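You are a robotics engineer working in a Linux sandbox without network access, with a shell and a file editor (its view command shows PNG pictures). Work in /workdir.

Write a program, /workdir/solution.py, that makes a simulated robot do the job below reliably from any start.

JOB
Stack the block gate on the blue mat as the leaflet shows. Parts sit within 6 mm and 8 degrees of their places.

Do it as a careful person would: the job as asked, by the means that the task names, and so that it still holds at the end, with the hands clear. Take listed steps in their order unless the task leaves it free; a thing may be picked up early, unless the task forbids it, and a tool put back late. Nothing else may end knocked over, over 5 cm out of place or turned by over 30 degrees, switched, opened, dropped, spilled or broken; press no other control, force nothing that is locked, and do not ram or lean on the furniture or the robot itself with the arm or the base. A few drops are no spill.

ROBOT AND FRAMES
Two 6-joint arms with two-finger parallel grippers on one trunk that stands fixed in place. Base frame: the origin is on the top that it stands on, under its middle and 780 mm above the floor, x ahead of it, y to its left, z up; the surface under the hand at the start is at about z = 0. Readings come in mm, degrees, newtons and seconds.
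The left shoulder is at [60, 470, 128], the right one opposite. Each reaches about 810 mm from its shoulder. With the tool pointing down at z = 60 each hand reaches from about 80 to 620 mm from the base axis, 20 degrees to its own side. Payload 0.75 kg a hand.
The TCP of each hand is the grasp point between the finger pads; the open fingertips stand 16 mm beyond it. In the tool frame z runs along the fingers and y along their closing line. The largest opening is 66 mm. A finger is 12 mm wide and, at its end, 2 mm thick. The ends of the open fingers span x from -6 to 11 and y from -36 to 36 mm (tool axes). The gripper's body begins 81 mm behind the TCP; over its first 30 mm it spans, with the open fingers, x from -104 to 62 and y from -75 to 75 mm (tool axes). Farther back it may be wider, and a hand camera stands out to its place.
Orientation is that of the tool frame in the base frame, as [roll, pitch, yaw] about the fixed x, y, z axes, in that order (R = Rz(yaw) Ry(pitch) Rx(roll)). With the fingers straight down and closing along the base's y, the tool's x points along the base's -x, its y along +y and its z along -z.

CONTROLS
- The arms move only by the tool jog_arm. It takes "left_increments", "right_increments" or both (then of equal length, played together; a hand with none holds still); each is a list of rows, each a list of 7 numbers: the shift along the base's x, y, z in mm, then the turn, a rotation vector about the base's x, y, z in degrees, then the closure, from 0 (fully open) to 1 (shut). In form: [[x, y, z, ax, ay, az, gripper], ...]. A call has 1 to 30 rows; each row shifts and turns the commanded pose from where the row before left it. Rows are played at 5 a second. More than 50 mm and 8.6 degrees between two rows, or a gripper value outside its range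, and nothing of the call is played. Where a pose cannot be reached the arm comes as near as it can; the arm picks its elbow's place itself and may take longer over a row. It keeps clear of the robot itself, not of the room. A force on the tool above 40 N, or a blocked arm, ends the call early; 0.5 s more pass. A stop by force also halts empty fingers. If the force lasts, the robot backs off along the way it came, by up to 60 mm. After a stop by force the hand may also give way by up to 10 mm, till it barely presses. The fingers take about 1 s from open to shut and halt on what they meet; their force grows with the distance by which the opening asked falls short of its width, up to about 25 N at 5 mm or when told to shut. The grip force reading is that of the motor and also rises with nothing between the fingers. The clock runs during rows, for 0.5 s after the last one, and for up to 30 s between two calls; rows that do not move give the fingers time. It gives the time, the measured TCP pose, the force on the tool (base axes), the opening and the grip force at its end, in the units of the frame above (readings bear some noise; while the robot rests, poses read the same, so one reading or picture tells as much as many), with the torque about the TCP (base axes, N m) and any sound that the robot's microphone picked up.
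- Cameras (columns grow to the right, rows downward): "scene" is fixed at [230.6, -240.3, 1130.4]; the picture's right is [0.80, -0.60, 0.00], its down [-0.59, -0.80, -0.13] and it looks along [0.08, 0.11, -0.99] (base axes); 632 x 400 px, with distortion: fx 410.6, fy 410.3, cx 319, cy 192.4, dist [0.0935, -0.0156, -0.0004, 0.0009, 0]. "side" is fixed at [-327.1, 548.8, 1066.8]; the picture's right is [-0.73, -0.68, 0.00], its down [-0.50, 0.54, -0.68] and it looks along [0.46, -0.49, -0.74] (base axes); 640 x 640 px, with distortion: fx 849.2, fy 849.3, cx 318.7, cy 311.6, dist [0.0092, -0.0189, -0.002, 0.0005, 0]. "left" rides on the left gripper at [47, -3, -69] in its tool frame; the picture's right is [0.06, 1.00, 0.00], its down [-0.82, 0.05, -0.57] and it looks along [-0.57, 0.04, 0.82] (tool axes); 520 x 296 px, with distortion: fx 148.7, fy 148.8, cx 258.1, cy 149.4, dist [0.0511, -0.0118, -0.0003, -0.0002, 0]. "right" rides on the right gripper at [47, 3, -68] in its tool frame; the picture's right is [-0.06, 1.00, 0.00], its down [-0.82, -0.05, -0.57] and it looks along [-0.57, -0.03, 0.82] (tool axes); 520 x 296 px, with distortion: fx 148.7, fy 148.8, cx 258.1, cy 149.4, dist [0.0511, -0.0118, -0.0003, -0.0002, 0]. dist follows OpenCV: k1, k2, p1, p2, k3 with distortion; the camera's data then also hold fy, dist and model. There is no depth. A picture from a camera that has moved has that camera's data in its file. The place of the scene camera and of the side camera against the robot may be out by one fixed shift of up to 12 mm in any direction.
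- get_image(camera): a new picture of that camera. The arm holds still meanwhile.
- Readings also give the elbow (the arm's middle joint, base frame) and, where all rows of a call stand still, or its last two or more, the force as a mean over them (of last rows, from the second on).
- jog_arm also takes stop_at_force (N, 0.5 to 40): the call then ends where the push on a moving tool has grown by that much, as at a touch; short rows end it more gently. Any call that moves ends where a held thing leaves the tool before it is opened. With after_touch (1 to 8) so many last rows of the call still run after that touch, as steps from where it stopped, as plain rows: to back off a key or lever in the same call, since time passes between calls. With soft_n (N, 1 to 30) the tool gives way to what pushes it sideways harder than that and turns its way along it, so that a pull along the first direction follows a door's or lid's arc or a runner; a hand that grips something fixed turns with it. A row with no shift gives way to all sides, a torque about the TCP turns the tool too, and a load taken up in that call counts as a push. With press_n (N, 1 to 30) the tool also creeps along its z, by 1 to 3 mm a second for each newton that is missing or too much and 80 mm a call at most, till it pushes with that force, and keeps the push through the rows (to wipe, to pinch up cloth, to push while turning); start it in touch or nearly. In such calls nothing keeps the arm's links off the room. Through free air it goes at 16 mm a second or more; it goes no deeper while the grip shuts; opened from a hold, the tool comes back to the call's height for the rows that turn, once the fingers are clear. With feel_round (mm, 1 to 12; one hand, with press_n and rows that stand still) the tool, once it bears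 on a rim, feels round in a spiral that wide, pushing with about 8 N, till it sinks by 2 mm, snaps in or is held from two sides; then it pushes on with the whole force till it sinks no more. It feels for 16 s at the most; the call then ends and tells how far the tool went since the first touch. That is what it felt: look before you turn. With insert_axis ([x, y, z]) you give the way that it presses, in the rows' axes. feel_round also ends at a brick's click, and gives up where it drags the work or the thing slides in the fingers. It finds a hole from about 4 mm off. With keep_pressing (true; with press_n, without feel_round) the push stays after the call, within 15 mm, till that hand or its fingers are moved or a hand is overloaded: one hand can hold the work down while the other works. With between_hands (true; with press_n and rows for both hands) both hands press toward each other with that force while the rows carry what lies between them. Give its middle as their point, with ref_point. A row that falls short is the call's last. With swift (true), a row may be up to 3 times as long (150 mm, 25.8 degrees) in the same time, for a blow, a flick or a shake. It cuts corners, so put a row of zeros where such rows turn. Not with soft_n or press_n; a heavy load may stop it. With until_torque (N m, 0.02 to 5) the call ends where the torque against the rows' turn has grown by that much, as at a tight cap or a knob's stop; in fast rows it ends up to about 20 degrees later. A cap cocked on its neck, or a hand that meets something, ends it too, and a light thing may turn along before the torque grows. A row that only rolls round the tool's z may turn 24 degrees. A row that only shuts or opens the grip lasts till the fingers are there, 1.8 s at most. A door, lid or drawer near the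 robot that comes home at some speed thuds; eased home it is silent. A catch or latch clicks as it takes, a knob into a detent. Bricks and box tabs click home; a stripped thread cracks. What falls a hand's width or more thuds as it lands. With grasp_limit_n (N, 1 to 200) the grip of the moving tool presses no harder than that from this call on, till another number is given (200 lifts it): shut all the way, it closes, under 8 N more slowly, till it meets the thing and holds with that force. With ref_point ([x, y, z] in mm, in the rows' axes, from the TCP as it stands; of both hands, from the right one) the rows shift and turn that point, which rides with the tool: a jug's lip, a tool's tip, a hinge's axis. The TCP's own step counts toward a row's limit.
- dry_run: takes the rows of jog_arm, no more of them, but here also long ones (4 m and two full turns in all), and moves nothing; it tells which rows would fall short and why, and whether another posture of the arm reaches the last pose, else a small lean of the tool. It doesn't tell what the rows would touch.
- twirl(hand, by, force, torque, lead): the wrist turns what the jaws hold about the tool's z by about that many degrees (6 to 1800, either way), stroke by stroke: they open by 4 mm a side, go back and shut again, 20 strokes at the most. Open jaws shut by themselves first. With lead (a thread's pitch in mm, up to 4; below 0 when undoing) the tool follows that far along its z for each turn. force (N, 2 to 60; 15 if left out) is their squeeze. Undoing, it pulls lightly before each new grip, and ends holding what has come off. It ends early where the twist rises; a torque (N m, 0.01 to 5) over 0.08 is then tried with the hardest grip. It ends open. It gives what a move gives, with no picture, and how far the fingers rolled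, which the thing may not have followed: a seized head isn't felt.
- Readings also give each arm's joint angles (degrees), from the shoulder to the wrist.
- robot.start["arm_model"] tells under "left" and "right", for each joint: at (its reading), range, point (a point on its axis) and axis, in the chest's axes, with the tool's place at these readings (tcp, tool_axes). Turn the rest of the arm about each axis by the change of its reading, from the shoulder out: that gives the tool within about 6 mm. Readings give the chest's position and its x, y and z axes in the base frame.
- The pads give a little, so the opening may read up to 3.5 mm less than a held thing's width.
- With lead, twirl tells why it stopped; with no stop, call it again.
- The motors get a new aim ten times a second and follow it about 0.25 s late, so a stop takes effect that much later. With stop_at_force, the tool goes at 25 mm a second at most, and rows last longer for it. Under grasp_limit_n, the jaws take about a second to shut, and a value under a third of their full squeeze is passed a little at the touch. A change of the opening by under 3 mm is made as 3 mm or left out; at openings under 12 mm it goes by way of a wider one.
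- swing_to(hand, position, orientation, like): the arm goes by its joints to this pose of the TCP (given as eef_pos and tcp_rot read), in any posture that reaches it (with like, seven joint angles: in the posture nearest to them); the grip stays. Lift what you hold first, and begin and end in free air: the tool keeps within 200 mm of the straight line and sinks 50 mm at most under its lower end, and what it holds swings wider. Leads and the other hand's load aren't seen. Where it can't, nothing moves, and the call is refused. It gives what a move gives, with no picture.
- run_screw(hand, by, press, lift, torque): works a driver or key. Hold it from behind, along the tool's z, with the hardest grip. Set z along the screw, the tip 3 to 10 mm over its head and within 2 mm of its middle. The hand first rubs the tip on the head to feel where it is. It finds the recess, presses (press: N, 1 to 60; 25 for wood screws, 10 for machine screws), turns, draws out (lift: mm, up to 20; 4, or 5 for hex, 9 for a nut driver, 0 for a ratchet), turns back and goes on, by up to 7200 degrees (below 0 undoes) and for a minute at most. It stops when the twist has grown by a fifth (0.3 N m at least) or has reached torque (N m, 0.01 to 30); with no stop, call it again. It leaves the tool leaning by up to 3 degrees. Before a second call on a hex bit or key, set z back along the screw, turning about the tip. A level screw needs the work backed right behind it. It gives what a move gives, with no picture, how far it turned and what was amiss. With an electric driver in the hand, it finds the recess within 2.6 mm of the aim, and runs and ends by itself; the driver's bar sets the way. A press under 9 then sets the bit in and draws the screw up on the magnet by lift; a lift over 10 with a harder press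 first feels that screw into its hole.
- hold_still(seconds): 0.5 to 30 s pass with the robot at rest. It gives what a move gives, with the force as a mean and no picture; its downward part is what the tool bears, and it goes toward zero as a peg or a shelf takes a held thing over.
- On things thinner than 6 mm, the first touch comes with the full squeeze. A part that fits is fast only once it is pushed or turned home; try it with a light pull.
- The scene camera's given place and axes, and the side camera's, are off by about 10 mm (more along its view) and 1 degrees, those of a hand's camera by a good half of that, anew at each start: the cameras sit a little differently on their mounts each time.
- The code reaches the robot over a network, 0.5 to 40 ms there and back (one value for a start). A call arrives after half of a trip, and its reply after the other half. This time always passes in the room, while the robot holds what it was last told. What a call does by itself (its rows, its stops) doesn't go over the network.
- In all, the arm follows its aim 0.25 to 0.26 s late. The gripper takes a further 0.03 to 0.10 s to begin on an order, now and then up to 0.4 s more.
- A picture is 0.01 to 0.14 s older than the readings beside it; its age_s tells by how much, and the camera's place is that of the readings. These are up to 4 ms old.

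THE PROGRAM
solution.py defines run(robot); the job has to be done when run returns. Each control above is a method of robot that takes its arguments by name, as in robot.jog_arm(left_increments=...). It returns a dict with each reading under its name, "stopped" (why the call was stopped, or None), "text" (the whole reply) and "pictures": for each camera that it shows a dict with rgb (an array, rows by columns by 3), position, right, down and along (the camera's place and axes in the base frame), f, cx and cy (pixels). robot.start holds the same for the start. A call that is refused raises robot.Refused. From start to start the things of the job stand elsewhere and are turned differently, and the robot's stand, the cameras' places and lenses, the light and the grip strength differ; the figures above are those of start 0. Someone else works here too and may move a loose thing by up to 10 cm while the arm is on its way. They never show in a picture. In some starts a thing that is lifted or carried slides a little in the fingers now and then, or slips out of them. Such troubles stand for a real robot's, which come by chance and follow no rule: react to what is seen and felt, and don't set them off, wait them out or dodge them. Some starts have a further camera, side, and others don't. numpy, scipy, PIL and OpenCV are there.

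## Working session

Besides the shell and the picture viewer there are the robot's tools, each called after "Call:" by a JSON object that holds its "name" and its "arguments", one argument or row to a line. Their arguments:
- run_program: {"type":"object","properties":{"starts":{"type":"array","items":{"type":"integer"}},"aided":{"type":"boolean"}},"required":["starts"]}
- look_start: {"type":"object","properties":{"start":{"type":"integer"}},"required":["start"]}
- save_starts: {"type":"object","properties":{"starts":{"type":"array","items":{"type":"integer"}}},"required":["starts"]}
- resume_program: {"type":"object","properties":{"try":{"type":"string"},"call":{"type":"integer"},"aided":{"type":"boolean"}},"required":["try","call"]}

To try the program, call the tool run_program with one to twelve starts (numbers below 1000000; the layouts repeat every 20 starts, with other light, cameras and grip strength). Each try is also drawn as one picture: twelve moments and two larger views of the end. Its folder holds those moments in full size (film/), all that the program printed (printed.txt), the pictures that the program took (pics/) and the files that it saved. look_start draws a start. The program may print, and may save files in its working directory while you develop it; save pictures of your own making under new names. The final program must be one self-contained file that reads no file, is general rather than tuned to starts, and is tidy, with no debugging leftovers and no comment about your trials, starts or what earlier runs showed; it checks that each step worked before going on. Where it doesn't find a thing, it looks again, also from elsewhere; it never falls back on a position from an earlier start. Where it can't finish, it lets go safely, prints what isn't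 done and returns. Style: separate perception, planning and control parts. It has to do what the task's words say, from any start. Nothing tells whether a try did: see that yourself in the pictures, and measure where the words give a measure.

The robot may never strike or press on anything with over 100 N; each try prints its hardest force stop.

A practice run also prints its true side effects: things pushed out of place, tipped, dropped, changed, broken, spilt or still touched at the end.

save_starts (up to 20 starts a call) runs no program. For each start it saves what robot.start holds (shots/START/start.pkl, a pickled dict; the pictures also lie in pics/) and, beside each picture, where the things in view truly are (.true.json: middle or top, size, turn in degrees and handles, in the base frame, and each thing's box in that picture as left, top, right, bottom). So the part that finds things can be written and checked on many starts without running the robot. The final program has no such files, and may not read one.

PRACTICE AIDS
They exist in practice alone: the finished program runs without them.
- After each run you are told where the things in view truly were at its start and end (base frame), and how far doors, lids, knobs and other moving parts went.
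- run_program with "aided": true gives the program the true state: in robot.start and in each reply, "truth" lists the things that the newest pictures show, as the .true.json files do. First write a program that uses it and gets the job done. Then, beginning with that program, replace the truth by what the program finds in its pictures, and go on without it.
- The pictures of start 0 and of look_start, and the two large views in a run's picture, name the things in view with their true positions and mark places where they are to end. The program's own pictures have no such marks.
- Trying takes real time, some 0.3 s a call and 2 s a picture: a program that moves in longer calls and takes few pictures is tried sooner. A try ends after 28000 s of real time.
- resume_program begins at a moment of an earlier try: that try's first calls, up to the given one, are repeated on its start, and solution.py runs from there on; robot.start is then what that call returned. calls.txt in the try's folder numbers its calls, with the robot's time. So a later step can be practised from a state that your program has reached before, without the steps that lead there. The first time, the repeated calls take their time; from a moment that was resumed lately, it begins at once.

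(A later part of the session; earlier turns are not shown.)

Call:
{"name": "run_program", "arguments": {
  "starts": [0],
  "aided": true
}}

```text
start 0: the program ran to its end; ended at 49 s after 77 calls; force stops 0; side effects: none; picture: runs/003_start0/film.png
truly, at the start (base frame, mm): green block middle [322.0, 3.0, 15.0], turned -180.0 degrees; purple block middle [519.0, -261.0, 15.0], turned -167.0 degrees; purple block middle [414.0, -372.0, 15.0], turned -160.0 degrees; green block middle [282.0, 283.0, 15.0], turned -168.0 degrees; green block middle [470.0, -359.0, 15.0], turned -180.0 degrees; long blue block middle [420.0, -95.0, 30.0], turned 170.0 degrees; long blue block middle [348.0, 243.0, 30.0], turned 168.0 degrees; long blue block middle [487.0, -166.0, 30.0], turned 179.0 degrees; long red block middle [294.0, -382.0, 15.0], turned 178.0 degrees; long red block middle [240.0, -254.0, 15.0], turned 174.0 degrees; green block middle [263.0, 223.0, 15.0], turned -175.0 degrees; purple block middle [268.0, 178.0, 15.0], turned -173.0 degrees; purple block middle [199.0, 328.0, 15.0], turned 153.0 degrees; green block middle [202.0, 239.0, 15.0], turned -169.0 degrees; orange block middle [400.0, -446.0, 15.0], turned -179.0 degrees; round peg middle [415.0, 300.0, 30.0], turned 180.0 degrees
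truly, at the end (base frame, mm): green block middle [322.0, 3.0, 15.0], turned -180.0 degrees; purple block middle [519.0, -261.0, 15.0], turned -167.0 degrees; purple block middle [414.0, -372.0, 15.0], turned -160.0 degrees; green block middle [282.0, 283.0, 15.0], turned -168.0 degrees; green block middle [470.0, -359.0, 15.0], turned -180.0 degrees; long blue block middle [420.0, -95.0, 30.0], turned 170.0 degrees; long blue block middle [348.0, 243.0, 30.0], turned 168.0 degrees; long blue block middle [487.0, -166.0, 30.0], turned 179.0 degrees; long red block middle [294.0, -382.0, 15.0], turned 178.0 degrees; long red block middle [240.0, -254.0, 15.0], turned 174.0 degrees; green block middle [263.0, 223.0, 15.0], turned -175.0 degrees; purple block middle [268.0, 178.0, 15.0], turned -173.0 degrees; purple block middle [199.0, 328.0, 15.0], turned 153.0 degrees; green block middle [202.0, 239.0, 15.0], turned -169.0 degrees; long orange block middle [301.0, -152.0, 15.0], turned -179.0 degrees; round peg middle [415.0, 235.0, 30.0], turned 180.0 degrees
1.2  0.7 -0. ] F [6.6, 11.6, -2.7] w 66.0 0.0 None [] 1.62
right t32.6 cmd [322.   3.  83.] err [ -2.6  -3.  -18.2] [-1.3  0.7 -0. ] F [4.1, 8.6, -3.5] w 66.0 0.0 None [] 2.39
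pic ['stopped', 'text', 'taken', 'truth', 'pictures', 'wall'] 1.00
right t33.4 cmd [322.    3.   84.5] err [ -3.1  -3.7 -18.3] [-1.5  0.8 -0. ] F [0.2, -0.6, -5.6] w 66.0 0.0 None [] 1.59
right t34.1 cmd [322.   3.  86.] err [ -3.1  -3.9 -18.9] [-1.5  0.8 -0. ] F [3.1, 5.0, -5.3] w 66.0 0.0 None [] 1.65
pic ['stopped', 'text', 'taken', 'truth', 'pictures', 'wall'] 1.07
right t34.8 cmd [322.    3.   87.5] err [ -3.3  -4.  -19.8] [-1.6  0.9 -0. ] F [0.8, 1.0, -5.5] w 66.0 0.0 None [] 1.71
right t35.5 cmd [322.   3.  89.] err [ -2.7  -3.4 -18.8] [-1.4  0.8 -0. ] F [2.3, 5.4, -4.7] w 66.0 0.0 None [] 1.73
pic ['stopped', 'text', 'taken', 'truth', 'pictures', 'wall'] 1.09
right t36.3 cmd [322.    3.   87.5] err [ -2.7  -3.4 -16.9] [-1.4  0.8 -0. ] F [2.0, 6.1, -4.2] w 66.0 0.1 None [] 1.67
right t37.0 cmd [322.   3.  86.] err [ -2.6  -3.4 -15. ] [-1.4  0.8 -0. ] F [4.8, 9.3, -1.7] w 66.0 0.0 None [] 1.34
pic ['stopped', 'text', 'taken', 'truth', 'pictures', 'wall'] 1.79
right t37.7 cmd [322.    3.   84.5] err [ -2.1  -2.6 -13.3] [-1.2  0.6 -0. ] F [6.0, 12.4, 0.1] w 66.0 0.1 None [] 1.48
right t38.4 cmd [322.   3.  83.] err [ -1.8  -2.1 -12.2] [-0.9  0.5 -0. ] F [8.9, 15.3, 0.2] w 66.0 0.1 None [] 1.68
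pic ['stopped', 'text', 'taken', 'truth', 'pictures', 'wall'] 1.08
right t39.2 cmd [322.    3.   81.5] err [ -2.1  -2.4 -12. ] [-1.   0.5 -0. ] F [9.2, 15.3, 0.5] w 66.0 0.0 None [] 1.68
right t39.9 cmd [322.   3.  80.] err [ -1.9  -2.2 -10.4] [-0.9  0.5 -0. ] F [6.2, 10.8, 1.4] w 66.0 0.0 None [] 1.83
pic ['stopped', 'text', 'taken', 'truth', 'pictures', 'wall'] 1.04
right t41.8 cmd [322.   3.  80.] err [ -1.6  -2.5 -11.7] [-0.8  0.6 -0. ] F [7.1, 14.1, -0.1] w 46.0 0.1 None [] 3.95
pic ['stopped', 'text', 'taken', 'truth', 'pictures', 'wall'] 1.08
right t43.5 cmd [322.   3.  80.] err [ -1.2  -2.7 -11.4] [-0.9  0.5 -0. ] F [0.9, 3.5, -1.8] w 30.0 0.2 None [] 3.51
pic ['stopped', 'text', 'taken', 'truth', 'pictures', 'wall'] 1.54
right t45.5 cmd [322.   3.  80.] err [ -1.6  -2.7 -11.5] [-0.8  0.6 -0. ] F [7.8, 14.3, 0.7] w 0.0 19.6 None [] 3.76
pic ['stopped', 'text', 'taken', 'truth', 'pictures', 'wall'] 0.95
right t48.6 cmd [322.   3.  80.] err [ -1.5  -2.3 -11.7] [-0.7  0.5 -0. ] F [3.0, 6.9, 1.7] w 66.0 0.0 None [] 6.32
pic ['stopped', 'text', 'taken', 'truth', 'pictures', 'wall'] 1.47
```

```bash
cd /workdir; ls runs/003_start0 runs/003_start0/*/ | head -80; cut -c1-260 runs/003_start0/printed.txt | grep -v '^pic' | head -120; head -5 runs/003_start0/calls.txt
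```

```text
runs/003_start0:
calls.txt
film
film.png
log.pkl
pics
printed.txt
solution.py

runs/003_start0/film/:
00_0s.png
01_5s.png
02_11s.png
03_17s.png
04_22s.png
05_27s.png
06_27s.png
07_32s.png
08_37s.png
09_44s.png
10_49s.png
11_49s.png

runs/003_start0/pics/:
000_left.json
000_left.png
000_right.json
000_right.png
000_scene.json
000_scene.png
000_side.json
000_side.png
003_right.json
003_right.png
005_right.json
005_right.png
008_right.json
008_right.png
011_right.json
011_right.png
014_right.json
014_right.png
016_right.json
016_right.png
020_right.json
020_right.png
024_right.json
024_right.png
027_right.json
027_right.png
030_right.json
030_right.png
033_right.json
033_right.png
037_right.json
037_right.png
040_right.json
040_right.png
043_right.json
043_right.png
047_right.json
047_right.png
050_right.json
050_right.png
053_right.json
053_right.png
056_right.json
056_right.png
060_right.json
060_right.png
063_right.json
063_right.png
066_right.json
066_right.png
070_right.json
070_right.png
073_right.json
073_right.png
076_right.json
076_right.png
[{'name': 'green block', 'centre': [322.0, 3.0, 15.0], 'size': [30.0, 30.0, 30.0], 'yaw': -180.0, 'tilt': 0, 'foot_top_z': [0.0, 30.0]}, {'name': 'purple block', 'centre': [519.0, -261.0, 15.0], 'size': [30.0, 30.0, 30.0], 'yaw': -167.0, 'tilt': 0, 'foot_top_z
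right t0.7 cmd [ 392.3 -615.3  211.1] err [ 0.1 -0.2  0. ] [-0.1  0.1  0. ] F [-0.9, 0.9, -1.4] w 66.0 0.1 None [] 1.31
t: 0.7
left_eef_pos: [347.1, 349.1, 281.3]
left_tcp_rot: [179.8, -0.8, 179.9]
left_contact_force: [0.8, 0.0, 0.6]
left_mean force: [0.54, -0.25, 0.24]
left_wrist_torque: [0.09, -0.03, 0.0]
left_grip_width: 66.0
left_grip_force: 0.0
left_joint angles: [22.7, -7.8, 0.0, 88.7, 0.1, 100.0, 22.6]
left_elbow: [77.1, 463.0, 433.1]
right_eef_pos: [392.4, -615.5, 211.1]
right_tcp_rot: [179.5, -1.5, 179.8]
right_contact_force: [-0.9, 0.9, -1.4]
right_mean force: [-0.62, 0.12, -0.52]
right_wrist_torque: [0.05, -0.15, 0.01]
right_grip_width: 66.0
right_grip_force: 0.1
right_joint angles: [-23.5, 1.7, 0.0, 91.2, -0.2, 88.6, -23.4]
right_elbow: [123.0, -496.9, 425.9]
right joints allow a turn about the tool's z of: [190.0, -150.0]
chest position: [0.1, 0.1, 128.0]
chest axes: [[1.0, 0.0, 0.0], [0.0, 1.0, 0.0], [0.0, 0.0, 1.0]]
right t2.9 cmd [ 470. -400.  220.] err [-1.7 -1.6 -1.2] [-0.9  0.2  0.1] F [-10.8, -2.1, -5.1] w 66.0 0.0 None [] 3.78
taken
right t4.2 cmd [ 470. -359.  120.] err [-0.6  0.   3.7] [-0.3 -0.2 -0. ] F [1.3, -1.2, 3.6] w 66.0 0.0 None [] 2.29
right t5.1 cmd [ 470. -359.   70.] err [-1.4 -0.3  3.8] [-0.3 -0.2 -0. ] F [2.3, 0.8, 3.6] w 66.0 0.1 None [] 1.79
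right t6.6 cmd [ 470. -359.  200.] err [ -0.5  -0.1 -11.4] [-0.9  1.5 -0.1] F [0.9, 0.0, -4.3] w 66.0 0.1 None [] 2.71
right t9.8 cmd [322. -40. 200.] err [-0.9 -1.8 -2.9] [ 0.   0.1 -0.1] F [-7.8, -14.1, -5.3] w 66.0 0.2 None [] 5.31
right t11.1 cmd [322.   3. 120.] err [-1.6 -4.  -2.2] [-0.5  0.3  0.1] F [-8.3, -14.6, -3.3] w 66.0 0.0 None [] 2.28
right t12.0 cmd [322.   3.  80.] err [-0.4 -2.1  2.2] [ 0.3 -0.1 -0. ] F [1.0, 1.9, 4.6] w 66.0 0.0 None [] 1.78
right t13.8 cmd [322.   3.  80.] err [-0.5 -2.2  1.5] [ 0.2 -0.1 -0. ] F [1.2, 1.6, 4.8] w 66.0 0.0 None [] 2.89
right t14.5 cmd [323.5   3.   80. ] err [-2.  -2.2 -0.6] [0. 0. 0.] F [-5.9, -9.1, 0.4] w 66.0 0.2 None [] 1.21
right t15.2 cmd [325.   3.  80.] err [-3.  -2.8 -2.1] [-0.1  0.1 -0. ] F [-6.3, -11.6, -0.1] w 66.0 0.1 None [] 1.42
right t15.9 cmd [326.5   3.   80. ] err [-2.4 -2.7 -2.7] [-0.1  0.1 -0. ] F [-8.7, -15.3, -2.2] w 66.0 0.0 None [] 1.37
right t16.6 cmd [328.   3.  80.] err [-3.2 -3.  -2.6] [-0.1  0.1 -0. ] F [-7.3, -12.8, -1.9] w 66.0 0.0 None [] 1.26
right t17.4 cmd [329.5   3.   80. ] err [-2.7 -3.2 -3. ] [-0.1  0.1 -0. ] F [-9.3, -15.0, -2.7] w 66.0 0.0 None [] 1.45
right t18.1 cmd [331.   3.  80.] err [-3.1 -2.6 -2.8] [-0.1  0.1 -0. ] F [-8.2, -15.8, -2.8] w 66.0 0.1 None [] 1.52
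right t18.8 cmd [329.5   3.   80. ] err [-1.5 -2.6 -2.8] [-0.1  0.1 -0. ] F [-2.0, -3.2, 1.2] w 66.0 0.1 None [] 1.68
right t19.5 cmd [328.   3.  80.] err [ 0.  -2.6 -3. ] [-0.1  0.1 -0. ] F [3.2, 4.2, 3.2] w 66.0 0.0 None [] 1.63
right t20.2 cmd [326.5   3.   80. ] err [ 1.1 -2.5 -3.1] [-0.1  0.1 -0. ] F [2.0, 4.0, 3.2] w 66.0 0.1 None [] 1.37
right t20.9 cmd [325.   3.  80.] err [ 0.9 -2.2 -4.8] [-0.2  0.2 -0. ] F [3.4, 7.3, 1.2] w 66.0 0.2 None [] 1.61
right t21.7 cmd [323.5   3.   80. ] err [ 0.5 -2.6 -6.9] [-0.5  0.3 -0. ] F [6.9, 11.0, 1.6] w 66.0 0.0 None [] 1.66
right t22.4 cmd [322.   3.  80.] err [ 1.5 -2.4 -7. ] [-0.5  0.3 -0. ] F [6.4, 10.1, 2.4] w 66.0 0.1 None [] 2.30
right t23.1 cmd [322.    4.5  80. ] err [ 0.1 -3.4 -7. ] [-0.5  0.3 -0. ] F [-0.6, -2.0, -1.5] w 66.0 0.0 None [] 1.63
right t23.8 cmd [322.   6.  80.] err [ 0.  -4.9 -6.9] [-0.5  0.3 -0. ] F [-6.8, -11.7, -2.5] w 66.0 0.2 None [] 1.67
right t24.6 cmd [322.    7.5  80. ] err [-0.2 -4.8 -5. ] [-0.2  0.1 -0. ] F [-7.4, -13.6, -3.6] w 66.0 0.0 None [] 1.70
right t25.3 cmd [322.   9.  80.] err [ 0.  -4.4 -3.6] [-0.1  0.1 -0. ] F [-8.7, -15.3, -2.5] w 66.0 0.1 None [] 1.69
right t26.0 cmd [322.   10.5  80. ] err [ 0.2 -4.1 -3.1] [-0.1  0.1 -0. ] F [-8.0, -15.0, -2.8] w 66.0 0.1 None [] 1.82
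right t26.8 cmd [322.  12.  80.] err [ 0.6 -4.7 -2.5] [-0. -0.  0.] F [-8.3, -15.3, -2.3] w 66.0 0.0 None [] 1.54
right t27.5 cmd [322.   10.5  80. ] err [ 0.6 -3.1 -2.5] [-0. -0.  0.] F [0.1, 0.7, 1.7] w 66.0 0.1 None [] 1.41
right t28.2 cmd [322.   9.  80.] err [ 0.3 -2.2 -4.1] [-0.2  0.1 -0. ] F [5.0, 8.7, 3.0] w 66.0 0.0 None [] 1.64
right t28.9 cmd [322.    7.5  80. ] err [-0.7 -1.8 -6.4] [-0.4  0.2 -0. ] F [6.3, 10.7, 2.8] w 66.0 0.0 None [] 1.72
right t29.6 cmd [322.   6.  80.] err [ -1.4  -2.6 -10.6] [-0.9  0.5 -0. ] F [8.2, 15.0, 0.2] w 66.0 0.1 None [] 1.64
right t30.4 cmd [322.    4.5  80. ] err [ -2.2  -2.1 -13.9] [-1.1  0.6 -0. ] F [10.6, 18.5, -0.5] w 66.0 0.0 None [] 1.67
right t31.2 cmd [322.   3.  80.] err [ -2.5  -2.8 -15.6] [-1.2  0.7 -0. ] F [9.9, 17.3, -0.4] w 66.0 0.0 None [] 1.74
right t31.9 cmd [322.    3.   81.5] err [ -2.5  -2.8 -16.9] [-1.2  0.7 -0. ] F [6.6, 11.6, -2.7] w 66.0 0.0 None [] 1.62
right t32.6 cmd [322.   3.  83.] err [ -2.6  -3.  -18.2] [-1.3  0.7 -0. ] F [4.1, 8.6, -3.5] w 66.0 0.0 None [] 2.39
right t33.4 cmd [322.    3.   84.5] err [ -3.1  -3.7 -18.3] [-1.5  0.8 -0. ] F [0.2, -0.6, -5.6] w 66.0 0.0 None [] 1.59
right t34.1 cmd [322.   3.  86.] err [ -3.1  -3.9 -18.9] [-1.5  0.8 -0. ] F [3.1, 5.0, -5.3] w 66.0 0.0 None [] 1.65
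right t34.8 cmd [322.    3.   87.5] err [ -3.3  -4.  -19.8] [-1.6  0.9 -0. ] F [0.8, 1.0, -5.5] w 66.0 0.0 None [] 1.71
right t35.5 cmd [322.   3.  89.] err [ -2.7  -3.4 -18.8] [-1.4  0.8 -0. ] F [2.3, 5.4, -4.7] w 66.0 0.0 None [] 1.73
right t36.3 cmd [322.    3.   87.5] err [ -2.7  -3.4 -16.9] [-1.4  0.8 -0. ] F [2.0, 6.1, -4.2] w 66.0 0.1 None [] 1.67
right t37.0 cmd [322.   3.  86.] err [ -2.6  -3.4 -15. ] [-1.4  0.8 -0. ] F [4.8, 9.3, -1.7] w 66.0 0.0 None [] 1.34
right t37.7 cmd [322.    3.   84.5] err [ -2.1  -2.6 -13.3] [-1.2  0.6 -0. ] F [6.0, 12.4, 0.1] w 66.0 0.1 None [] 1.48
right t38.4 cmd [322.   3.  83.] err [ -1.8  -2.1 -12.2] [-0.9  0.5 -0. ] F [8.9, 15.3, 0.2] w 66.0 0.1 None [] 1.68
right t39.2 cmd [322.    3.   81.5] err [ -2.1  -2.4 -12. ] [-1.   0.5 -0. ] F [9.2, 15.3, 0.5] w 66.0 0.0 None [] 1.68
right t39.9 cmd [322.   3.  80.] err [ -1.9  -2.2 -10.4] [-0.9  0.5 -0. ] F [6.2, 10.8, 1.4] w 66.0 0.0 None [] 1.83
right t41.8 cmd [322.   3.  80.] err [ -1.6  -2.5 -11.7] [-0.8  0.6 -0. ] F [7.1, 14.1, -0.1] w 46.0 0.1 None [] 3.95
right t43.5 cmd [322.   3.  80.] err [ -1.2  -2.7 -11.4] [-0.9  0.5 -0. ] F [0.9, 3.5, -1.8] w 30.0 0.2 None [] 3.51
right t45.5 cmd [322.   3.  80.] err [ -1.6  -2.7 -11.5] [-0.8  0.6 -0. ] F [7.8, 14.3, 0.7] w 0.0 19.6 None [] 3.76
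right t48.6 cmd [322.   3.  80.] err [ -1.5  -2.3 -11.7] [-0.7  0.5 -0. ] F [3.0, 6.9, 1.7] w 66.0 0.0 None [] 6.32
1 0.7 s jog_arm
2 2.9 s jog_arm
3 2.9 s get_image
4 4.2 s jog_arm
5 4.2 s get_image
```

View /workdir/runs/003_start0/film.png

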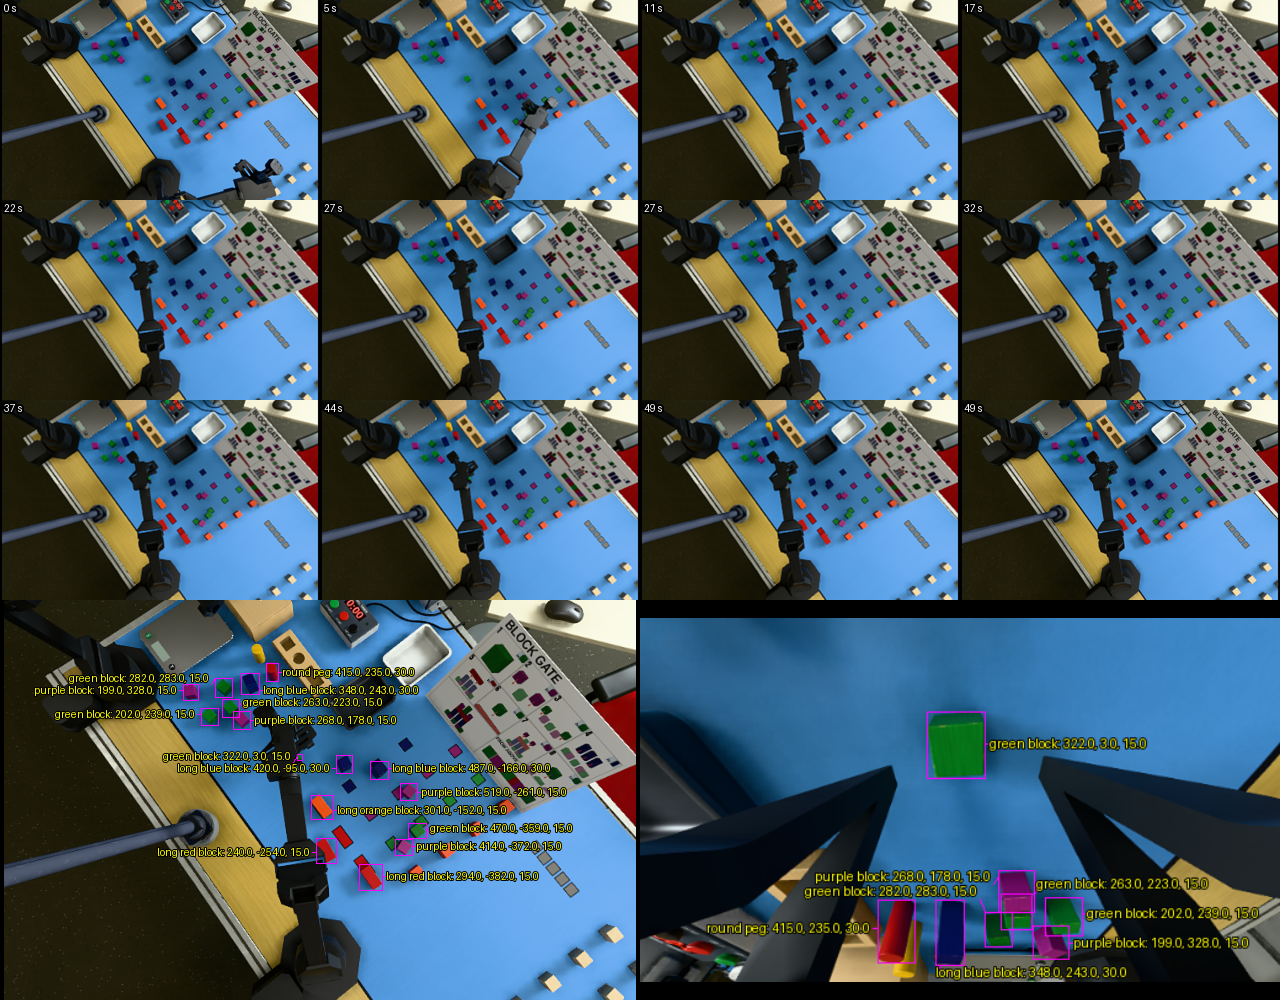

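```bash
cd /workdir; cat > tmp/kin.py <<'E'
import numpy as np,pickle
from scipy.spatial.transform import Rotation as Rot
np.set_printoptions(suppress=True,linewidth=200,precision=2)
def RM(rpy): return Rot.from_euler('xyz',rpy,degrees=True).as_matrix()
def rv(w): return Rot.from_rotvec(w).as_matrix()
IDX=[0,1,3,4,5,6]
class Kin:
    def __init__(s,start,side):
        m=start['arm_model'][side]
        s.at=np.radians(np.array(m['at'])[IDX]); s.pt=np.array(m['point'])[IDX]+start['chest position']
        s.ax=np.array(m['axis'])[IDX]; s.ax/=np.linalg.norm(s.ax,axis=1)[:,None]
        s.p0=np.array(m['tcp'])+start['chest position']
        u,_,v=np.linalg.svd(np.array(m['tool_axes']).T); s.R0=u@v
    def fk(s,q):
        R=np.eye(3);t=np.zeros(3);A=[];P=[]
        for i in range(6):
            A.append(R@s.ax[i]);P.append(R@s.pt[i]+t)
            r=rv(s.ax[i]*(q[i]-s.at[i])); t=t+R@(s.pt[i]-r@s.pt[i]); R=R@r
        p=R@s.p0+t;A=np.array(A);P=np.array(P)
        return p,R@s.R0,np.vstack([np.cross(A,p-P).T,A.T])
    def ik(s,p,R,q):
        q=np.array(q,float)
        for _ in range(30):
            pp,RR,J=s.fk(q); e=np.r_[p-pp,Rot.from_matrix(R@RR.T).as_rotvec()]
            d=np.linalg.solve(J,e); q+=np.clip(d,-.3,.3)
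            if abs(d).max()<1e-7:break
        return q
E
cat > tmp/a1.py <<'E'
import sys;sys.path.insert(0,'tmp')
from kin import *
L=pickle.load(open(sys.argv[1],'rb'));st=L[0][2]
K={s:Kin(st,s) for s in('left','right')}
for n,k,r in L:
    if 'cmd' in r:
        side,p,R=r['cmd'];q=np.radians(np.array(r[side+'_joint angles'])[IDX])
        qm=K[side].ik(np.array(r[side+'_eef_pos']),RM(r[side+'_tcp_rot']),q);qc=K[side].ik(p,R,q)
        print(side[0],'%.1f'%r['t'],p,np.degrees(qc),'lag',np.degrees(qc-qm),'chk',np.degrees(qm-q).round(1))
E
python3 tmp/a1.py runs/003_start0/log.pkl
```

```text
r 0.7 [ 392.3 -615.3  211.1] [-23.63   1.69  91.25  -0.02  88.61 -23.47] lag [-0.05 -0.07  0.08  0.13 -0.07 -0.05] chk [-0.1  0.1 -0.   0.   0.1 -0. ]
r 2.9 [ 470. -400.  220.] [ 9.28 11.97 76.02  0.83 93.32  9.48] lag [-0.23  0.16 -0.45  0.85 -0.05 -0.08] chk [ 0.  0. -0. -0. -0. -0.]
r 4.2 [ 470. -359.  120.] [15.13 15.21 90.69  0.01 74.14 15.08] lag [-0.18  0.37  0.19  0.35 -0.45 -0.28] chk [ 0.  -0.1  0.1  0.1 -0.1 -0. ]
r 5.1 [ 470. -359.   70.] [15.13 18.47 95.94  0.01 65.62 15.08] lag [-0.17  0.61 -0.14  0.37 -0.35 -0.32] chk [ 0.  -0.   0.1  0.  -0.  -0.1]
r 6.6 [ 470. -359.  200.] [15.13 12.85 78.6   0.01 88.59 15.09] lag [-0.22 -1.18 -0.52  0.47  0.01 -0.33] chk [ 0.1 -0.1  0.  -0.1 -0.   0. ]
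r 9.8 [322. -40. 200.] [ 58.65  31.38  49.69  -0.02  98.96 -31.4 ] lag [ 0.05  0.66 -1.68 -0.09  0.96 -0.06] chk [-0.  -0.1  0.1  0.1 -0.1  0.1]
r 11.1 [322.   3. 120.] [ 61.02  40.65  48.8   -0.02  90.58 -29.02] lag [ 0.06  0.68 -1.64 -0.02  0.38  0.16] chk [-0. -0.  0.  0. -0.  0.]
r 12.0 [322.   3.  80.] [ 61.02  41.26  55.36  -0.02  83.41 -29.02] lag [ 0.09  0.89 -1.19 -0.06  0.61  0.1 ] chk [ 0.  -0.1  0.2  0.  -0.1  0.1]
r 13.8 [322.   3.  80.] [ 61.02  41.26  55.36  -0.02  83.41 -29.02] lag [ 0.07  0.83 -1.21 -0.01  0.6   0.07] chk [ 0.1 -0.1  0.2 -0.  -0.1  0.1]
r 14.5 [323.5   3.   80. ] [ 60.89  41.45  55.    -0.02  83.57 -29.16] lag [-0.07  0.75 -1.47 -0.    0.72 -0.07] chk [ 0.1  0.   0.1 -0.  -0.   0.1]
r 15.2 [325.   3.  80.] [ 60.75  41.65  54.64  -0.02  83.73 -29.3 ] lag [-0.12  0.85 -1.94 -0.04  0.96 -0.11] chk [-0.  -0.1  0.2  0.  -0.1  0. ]
r 15.9 [326.5   3.   80. ] [ 60.61  41.85  54.28  -0.02  83.9  -29.43] lag [-0.07  0.73 -1.85 -0.04  0.98 -0.06] chk [-0.  0.  0.  0.  0.  0.]
r 16.6 [328.   3.  80.] [ 60.47  42.05  53.91  -0.02  84.06 -29.57] lag [-0.12  0.92 -2.17 -0.04  1.11 -0.12] chk [-0.   0.  -0.   0.   0.1 -0.1]
r 17.4 [329.5   3.   80. ] [ 60.33  42.26  53.54  -0.02  84.23 -29.71] lag [-0.07  0.89 -2.2  -0.04  1.17 -0.06] chk [ 0. -0.  0.  0. -0. -0.]
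r 18.1 [331.   3.  80.] [ 60.2   42.46  53.16  -0.02  84.4  -29.85] lag [-0.13  0.82 -2.04 -0.04  1.08 -0.13] chk [ 0.  -0.1  0.1  0.  -0.1 -0. ]
r 18.8 [329.5   3.   80. ] [ 60.33  42.26  53.54  -0.02  84.23 -29.71] lag [ 0.01  0.6  -1.64 -0.04  0.9   0.02] chk [ 0.  -0.   0.1  0.  -0.1 -0. ]
r 19.5 [328.   3.  80.] [ 60.47  42.05  53.91  -0.02  84.06 -29.57] lag [ 0.15  0.39 -1.29 -0.04  0.76  0.15] chk [ 0.  -0.   0.1  0.   0.  -0. ]
r 20.2 [326.5   3.   80. ] [ 60.61  41.85  54.28  -0.02  83.9  -29.43] lag [ 0.25  0.22 -0.99 -0.04  0.64  0.25] chk [-0.  -0.1  0.1  0.  -0.   0. ]
r 20.9 [325.   3.  80.] [ 60.75  41.65  54.64  -0.02  83.73 -29.3 ] lag [ 0.23 -0.01 -0.9  -0.08  0.64  0.23] chk [ 0.  -0.   0.   0.1 -0.  -0. ]
r 21.7 [323.5   3.   80. ] [ 60.89  41.45  55.    -0.02  83.57 -29.16] lag [ 0.19 -0.23 -0.91 -0.02  0.56  0.19] chk [-0.  -0.  -0.1 -0.   0.  -0. ]
r 22.4 [322.   3.  80.] [ 61.02  41.26  55.36  -0.02  83.41 -29.02] lag [ 0.27 -0.41 -0.61 -0.02  0.43  0.27] chk [-0. -0. -0. -0. -0.  0.]
r 23.1 [322.    4.5  80. ] [ 61.1   41.61  54.72  -0.02  83.7  -28.94] lag [ 0.19  0.01 -1.36 -0.02  0.77  0.19] chk [ 0.  -0.1  0.1  0.  -0.1  0.1]
r 23.8 [322.   6.  80.] [ 61.18  41.97  54.06  -0.02  84.   -28.87] lag [ 0.26  0.38 -2.03 -0.02  1.06  0.26] chk [ 0.  -0.1  0.1  0.  -0.1 -0. ]
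r 24.6 [322.    7.5  80. ] [ 61.25  42.33  53.4   -0.02  84.29 -28.79] lag [ 0.22  0.8  -2.41  0.01  1.39  0.22] chk [ 0.  -0.2  0.3 -0.  -0.2 -0. ]
r 25.3 [322.   9.  80.] [ 61.33  42.7   52.73  -0.02  84.6  -28.71] lag [ 0.24  0.82 -2.19 -0.04  1.24  0.24] chk [-0.  -0.   0.1  0.  -0.  -0.1]
r 26.0 [322.   10.5  80. ] [ 61.4   43.07  52.05  -0.02  84.91 -28.64] lag [ 0.24  0.76 -1.98 -0.04  1.09  0.24] chk [-0.   0.   0.   0.   0.  -0.1]
r 26.8 [322.  12.  80.] [ 61.48  43.45  51.36  -0.02  85.22 -28.56] lag [ 0.29  1.02 -2.34  0.    1.32  0.29] chk [-0.  -0.1  0.2 -0.  -0.2 -0.1]
r 27.5 [322.   10.5  80. ] [ 61.4   43.07  52.05  -0.02  84.91 -28.64] lag [ 0.21  0.61 -1.6   0.    0.99  0.21] chk [-0.  -0.   0.2 -0.  -0.2 -0.1]
r 28.2 [322.   9.  80.] [ 61.33  42.7   52.73  -0.02  84.6  -28.71] lag [ 0.14  0.16 -1.08  0.01  0.7   0.13] chk [-0.  0.  0. -0. -0. -0.]
r 28.9 [322.    7.5  80. ] [ 61.25  42.33  53.4   -0.02  84.29 -28.79] lag [ 0.02 -0.1  -1.05  0.02  0.7   0.02] chk [ 0.  -0.1  0.2 -0.  -0.1 -0. ]
r 29.6 [322.   6.  80.] [ 61.18  41.97  54.06  -0.02  84.   -28.87] lag [ 0.   -0.52 -1.1  -0.    0.59  0.  ] chk [-0.  -0.   0.1 -0.   0.  -0.1]
r 30.4 [322.    4.5  80. ] [ 61.1   41.61  54.72  -0.02  83.7  -28.94] lag [-0.1  -0.87 -1.1   0.    0.72 -0.1 ] chk [-0. -0.  0. -0. -0. -0.]
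r 31.2 [322.   3.  80.] [ 61.02  41.26  55.36  -0.02  83.41 -29.02] lag [-0.08 -0.87 -1.43 -0.03  0.91 -0.08] chk [ 0.  -0.1  0.2  0.  -0.1 -0. ]
r 31.9 [322.    3.   81.5] [ 61.02  41.21  55.15  -0.02  83.67 -29.02] lag [-0.08 -0.91 -1.61 -0.03  1.13 -0.08] chk [ 0.  -0.1  0.2  0.  -0.1 -0. ]
r 32.6 [322.   3.  83.] [ 61.02  41.17  54.94  -0.02  83.92 -29.02] lag [-0.09 -0.97 -1.76  0.01  1.25 -0.1 ] chk [ 0.  -0.1  0.1 -0.  -0.  -0. ]
r 33.4 [322.    3.   84.5] [ 61.02  41.13  54.73  -0.02  84.17 -29.02] lag [-0.11 -0.94 -1.84  0.02  1.07 -0.12] chk [ 0.  -0.   0.2 -0.  -0.1  0. ]
r 34.1 [322.   3.  86.] [ 61.02  41.09  54.52  -0.02  84.43 -29.02] lag [-0.1  -0.9  -2.03  0.02  1.22 -0.11] chk [ 0.  -0.1  0.1 -0.  -0.1 -0. ]
r 34.8 [322.    3.   87.5] [ 61.02  41.05  54.3   -0.02  84.68 -29.02] lag [-0.1  -0.99 -2.03 -0.02  1.19 -0.11] chk [ 0.  0.  0. -0. -0. -0.]
r 35.5 [322.   3.  89.] [ 61.02  41.01  54.08  -0.02  84.94 -29.02] lag [-0.07 -0.94 -1.92 -0.02  1.25 -0.07] chk [-0.  -0.1  0.2  0.  -0.1 -0. ]
r 36.3 [322.    3.   87.5] [ 61.02  41.05  54.3   -0.02  84.68 -29.02] lag [-0.07 -0.89 -1.65 -0.02  0.93 -0.07] chk [-0.  -0.1  0.2  0.  -0.1 -0. ]
r 37.0 [322.   3.  86.] [ 61.02  41.09  54.52  -0.02  84.43 -29.02] lag [-0.06 -0.85 -1.36 -0.02  0.6  -0.07] chk [-0.  -0.1  0.1  0.  -0.1 -0.1]
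r 37.7 [322.    3.   84.5] [ 61.02  41.13  54.73  -0.02  84.17 -29.02] lag [-0.08 -0.8  -1.12  0.05  0.58 -0.1 ] chk [ 0.   0.   0.1 -0.1 -0.  -0. ]
r 38.4 [322.   3.  83.] [ 61.02  41.17  54.94  -0.02  83.92 -29.02] lag [-0.06 -0.64 -1.2  -0.    0.8  -0.06] chk [-0.  -0.1  0.2 -0.  -0.2 -0.1]
r 39.2 [322.    3.   81.5] [ 61.02  41.21  55.15  -0.02  83.67 -29.02] lag [-0.09 -0.61 -1.2   0.05  0.7  -0.1 ] chk [ 0.  -0.1  0.2 -0.1 -0.  -0. ]
r 39.9 [322.   3.  80.] [ 61.02  41.26  55.36  -0.02  83.41 -29.02] lag [-0.06 -0.55 -1.   -0.    0.53 -0.07] chk [-0.  -0.1  0.2 -0.  -0.  -0.1]
r 41.8 [322.   3.  80.] [ 61.02  41.26  55.36  -0.02  83.41 -29.02] lag [ 0.03 -0.54 -1.28 -0.14  0.83  0.05] chk [-0.  -0.   0.1  0.  -0.1  0. ]
r 43.5 [322.   3.  80.] [ 61.02  41.26  55.36  -0.02  83.41 -29.02] lag [ 0.03 -0.57 -1.17 -0.    0.71  0.02] chk [-0.   0.   0.  -0.   0.   0.1]
r 45.5 [322.   3.  80.] [ 61.02  41.26  55.36  -0.02  83.41 -29.02] lag [ 0.04 -0.48 -1.34 -0.14  0.83  0.06] chk [-0.  -0.1  0.1  0.  -0.1  0. ]
r 48.6 [322.   3.  80.] [ 61.02  41.26  55.36  -0.02  83.41 -29.02] lag [ 0.02 -0.47 -1.4  -0.1   1.02  0.03] chk [ 0.   0.   0.1 -0.  -0.1  0.1]
```

```bash
cd /workdir; python3 -c "
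import cv2,numpy as np
f=lambda n:cv2.resize(cv2.imread(f'runs/003_start0/pics/{n:03d}_right.png'),None,fx=1.5,fy=1.5,interpolation=cv2.INTER_CUBIC)
g=[f(n) for n in (3,5,8,11,14,66,70,73)]
cv2.imwrite('tmp/a.png',np.vstack([np.hstack(g[k:k+2]) for k in range(0,8,2)]))
"
```

```text
(no output)
```

View /workdir/tmp/a.png

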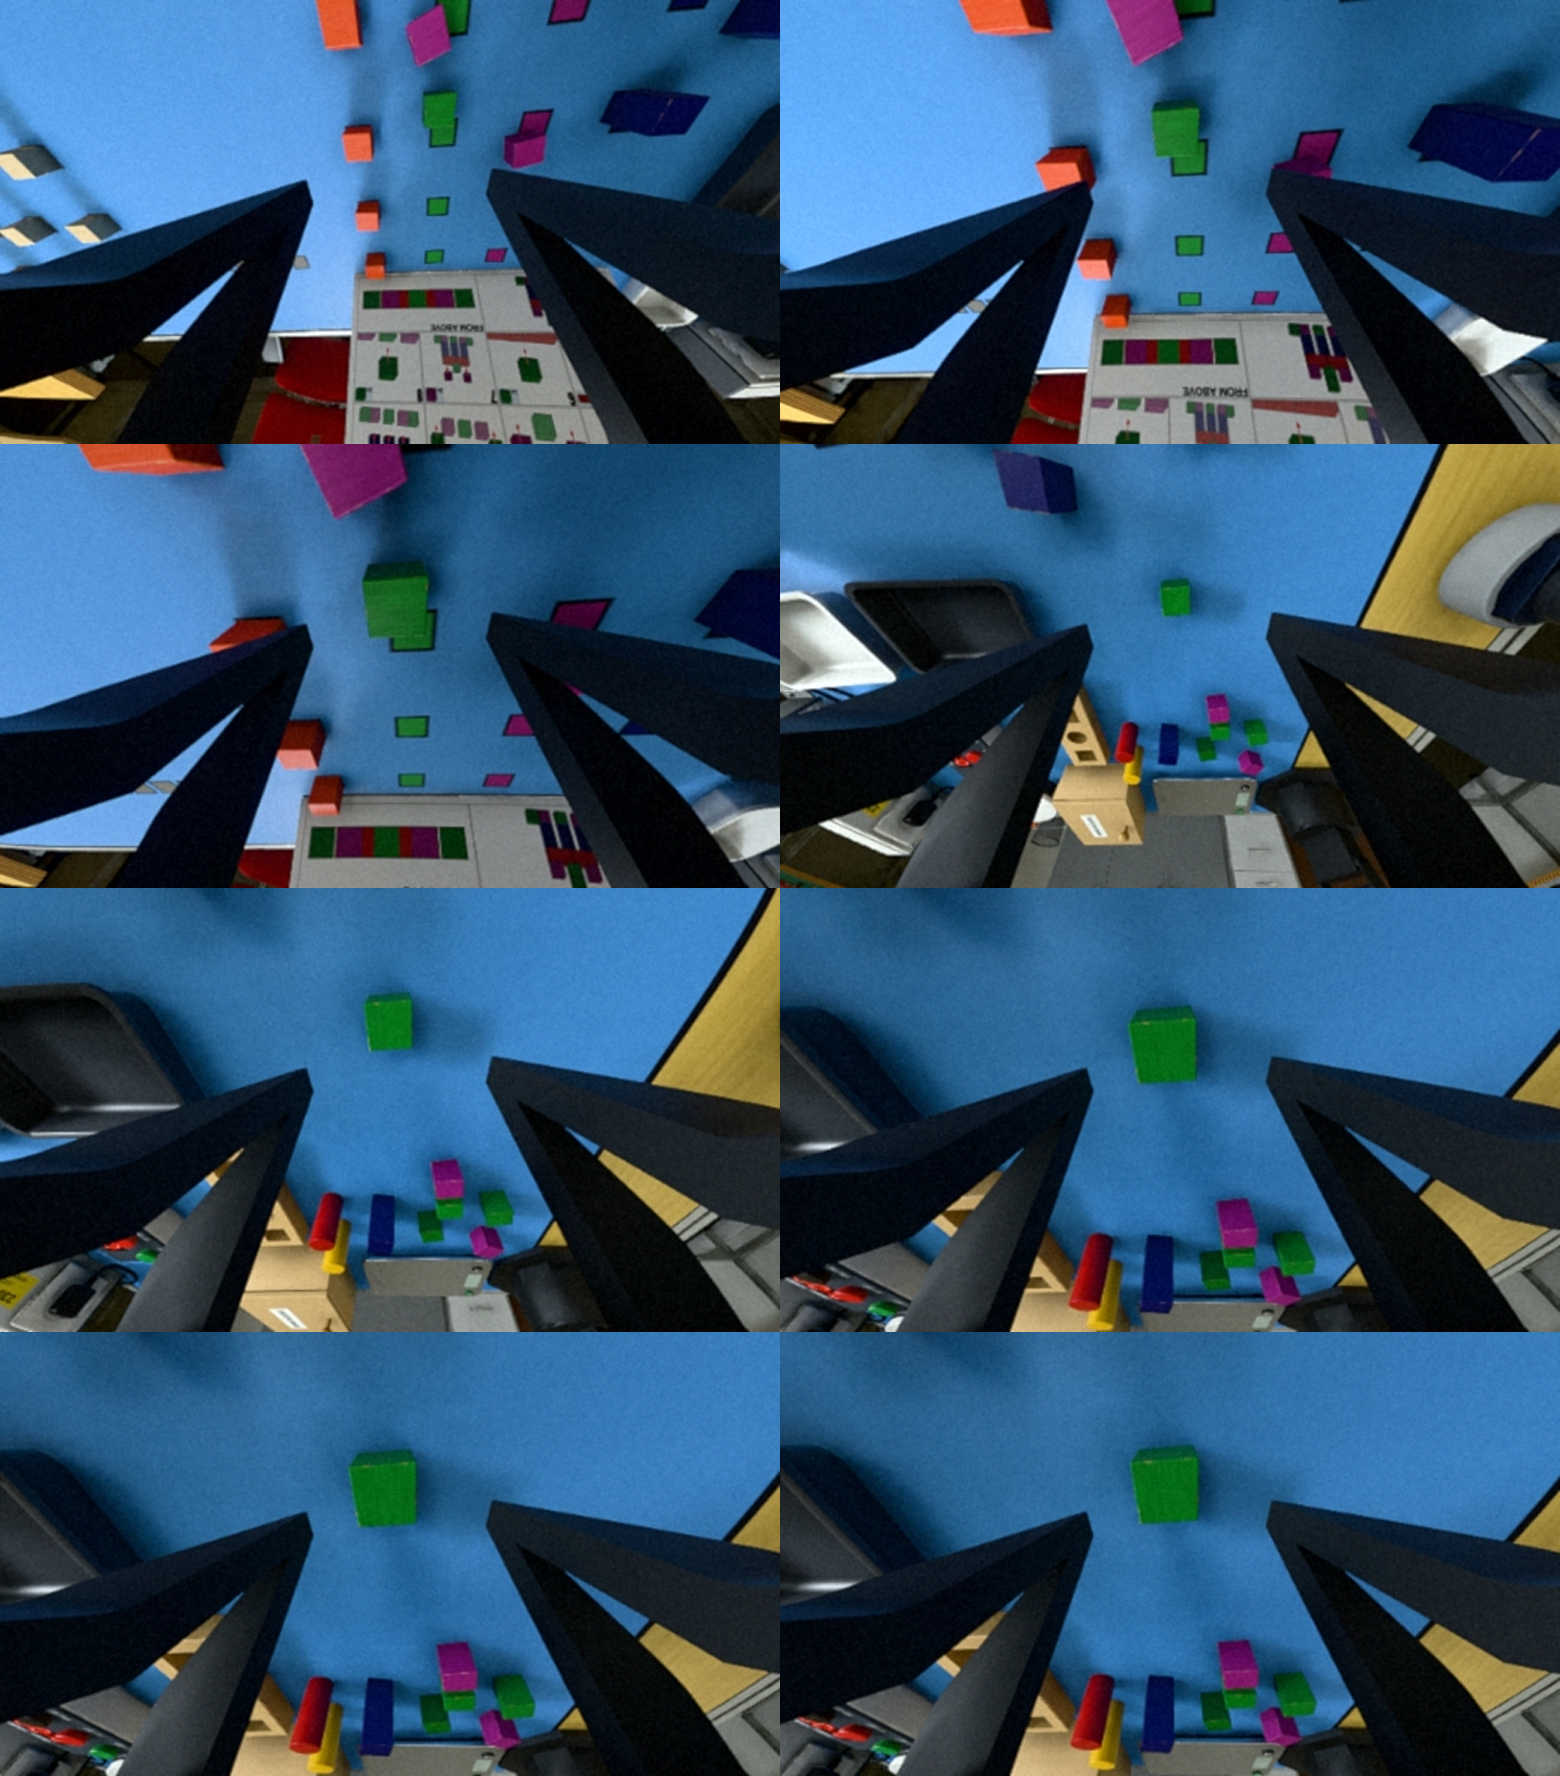

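```bash
cd /workdir; python3 -c "
import cv2,numpy as np,pickle
L=pickle.load(open('runs/003_start0/log.pkl','rb'))
P=[r['pictures']['right'] for n,k,r in L if n=='get_image']
print(len(P),[ (k,v) for k,v in P[-1].items() if k!='rgb'], L[-1][2]['truth'][:1], L[-1][2]['text'])
f=lambda p:cv2.resize(p['rgb'][:,:,::-1],None,fx=1.5,fy=1.5,interpolation=cv2.INTER_CUBIC)
g=[f(p) for p in P[-4:]]
z=lambda p,x,y:cv2.resize(p['rgb'][y:y+74,x:x+130,::-1],None,fx=6,fy=6,interpolation=cv2.INTER_NEAREST)
g+=[z(P[-1],200,65),z(P[2],200,72)]
cv2.imwrite('tmp/a.png',np.vstack([np.hstack(g[k:k+2]) for k in range(0,6,2)]))
"
```

```text
28 [('position', array([318.4, -46.4, 137.9])), ('right', array([-0.9982,  0.0597,  0.0085])), ('down', array([0.0541, 0.8241, 0.5638])), ('along', array([ 0.0266,  0.5633, -0.8258])), ('f', 148.7), ('cx', 258.1), ('cy', 149.4), ('fy', 148.8), ('dist', array([ 0.0511, -0.0118, -0.0003, -0.0002,  0.    ])), ('model', 'radial'), ('age_s', 0.09)] [{'name': 'green block', 'centre': [322.0, 3.0, 15.0], 'size': [30.0, 30.0, 30.0], 'yaw': -180.0, 'tilt': 0, 'foot_top_z': [0.0, 30.0]}] taken
```

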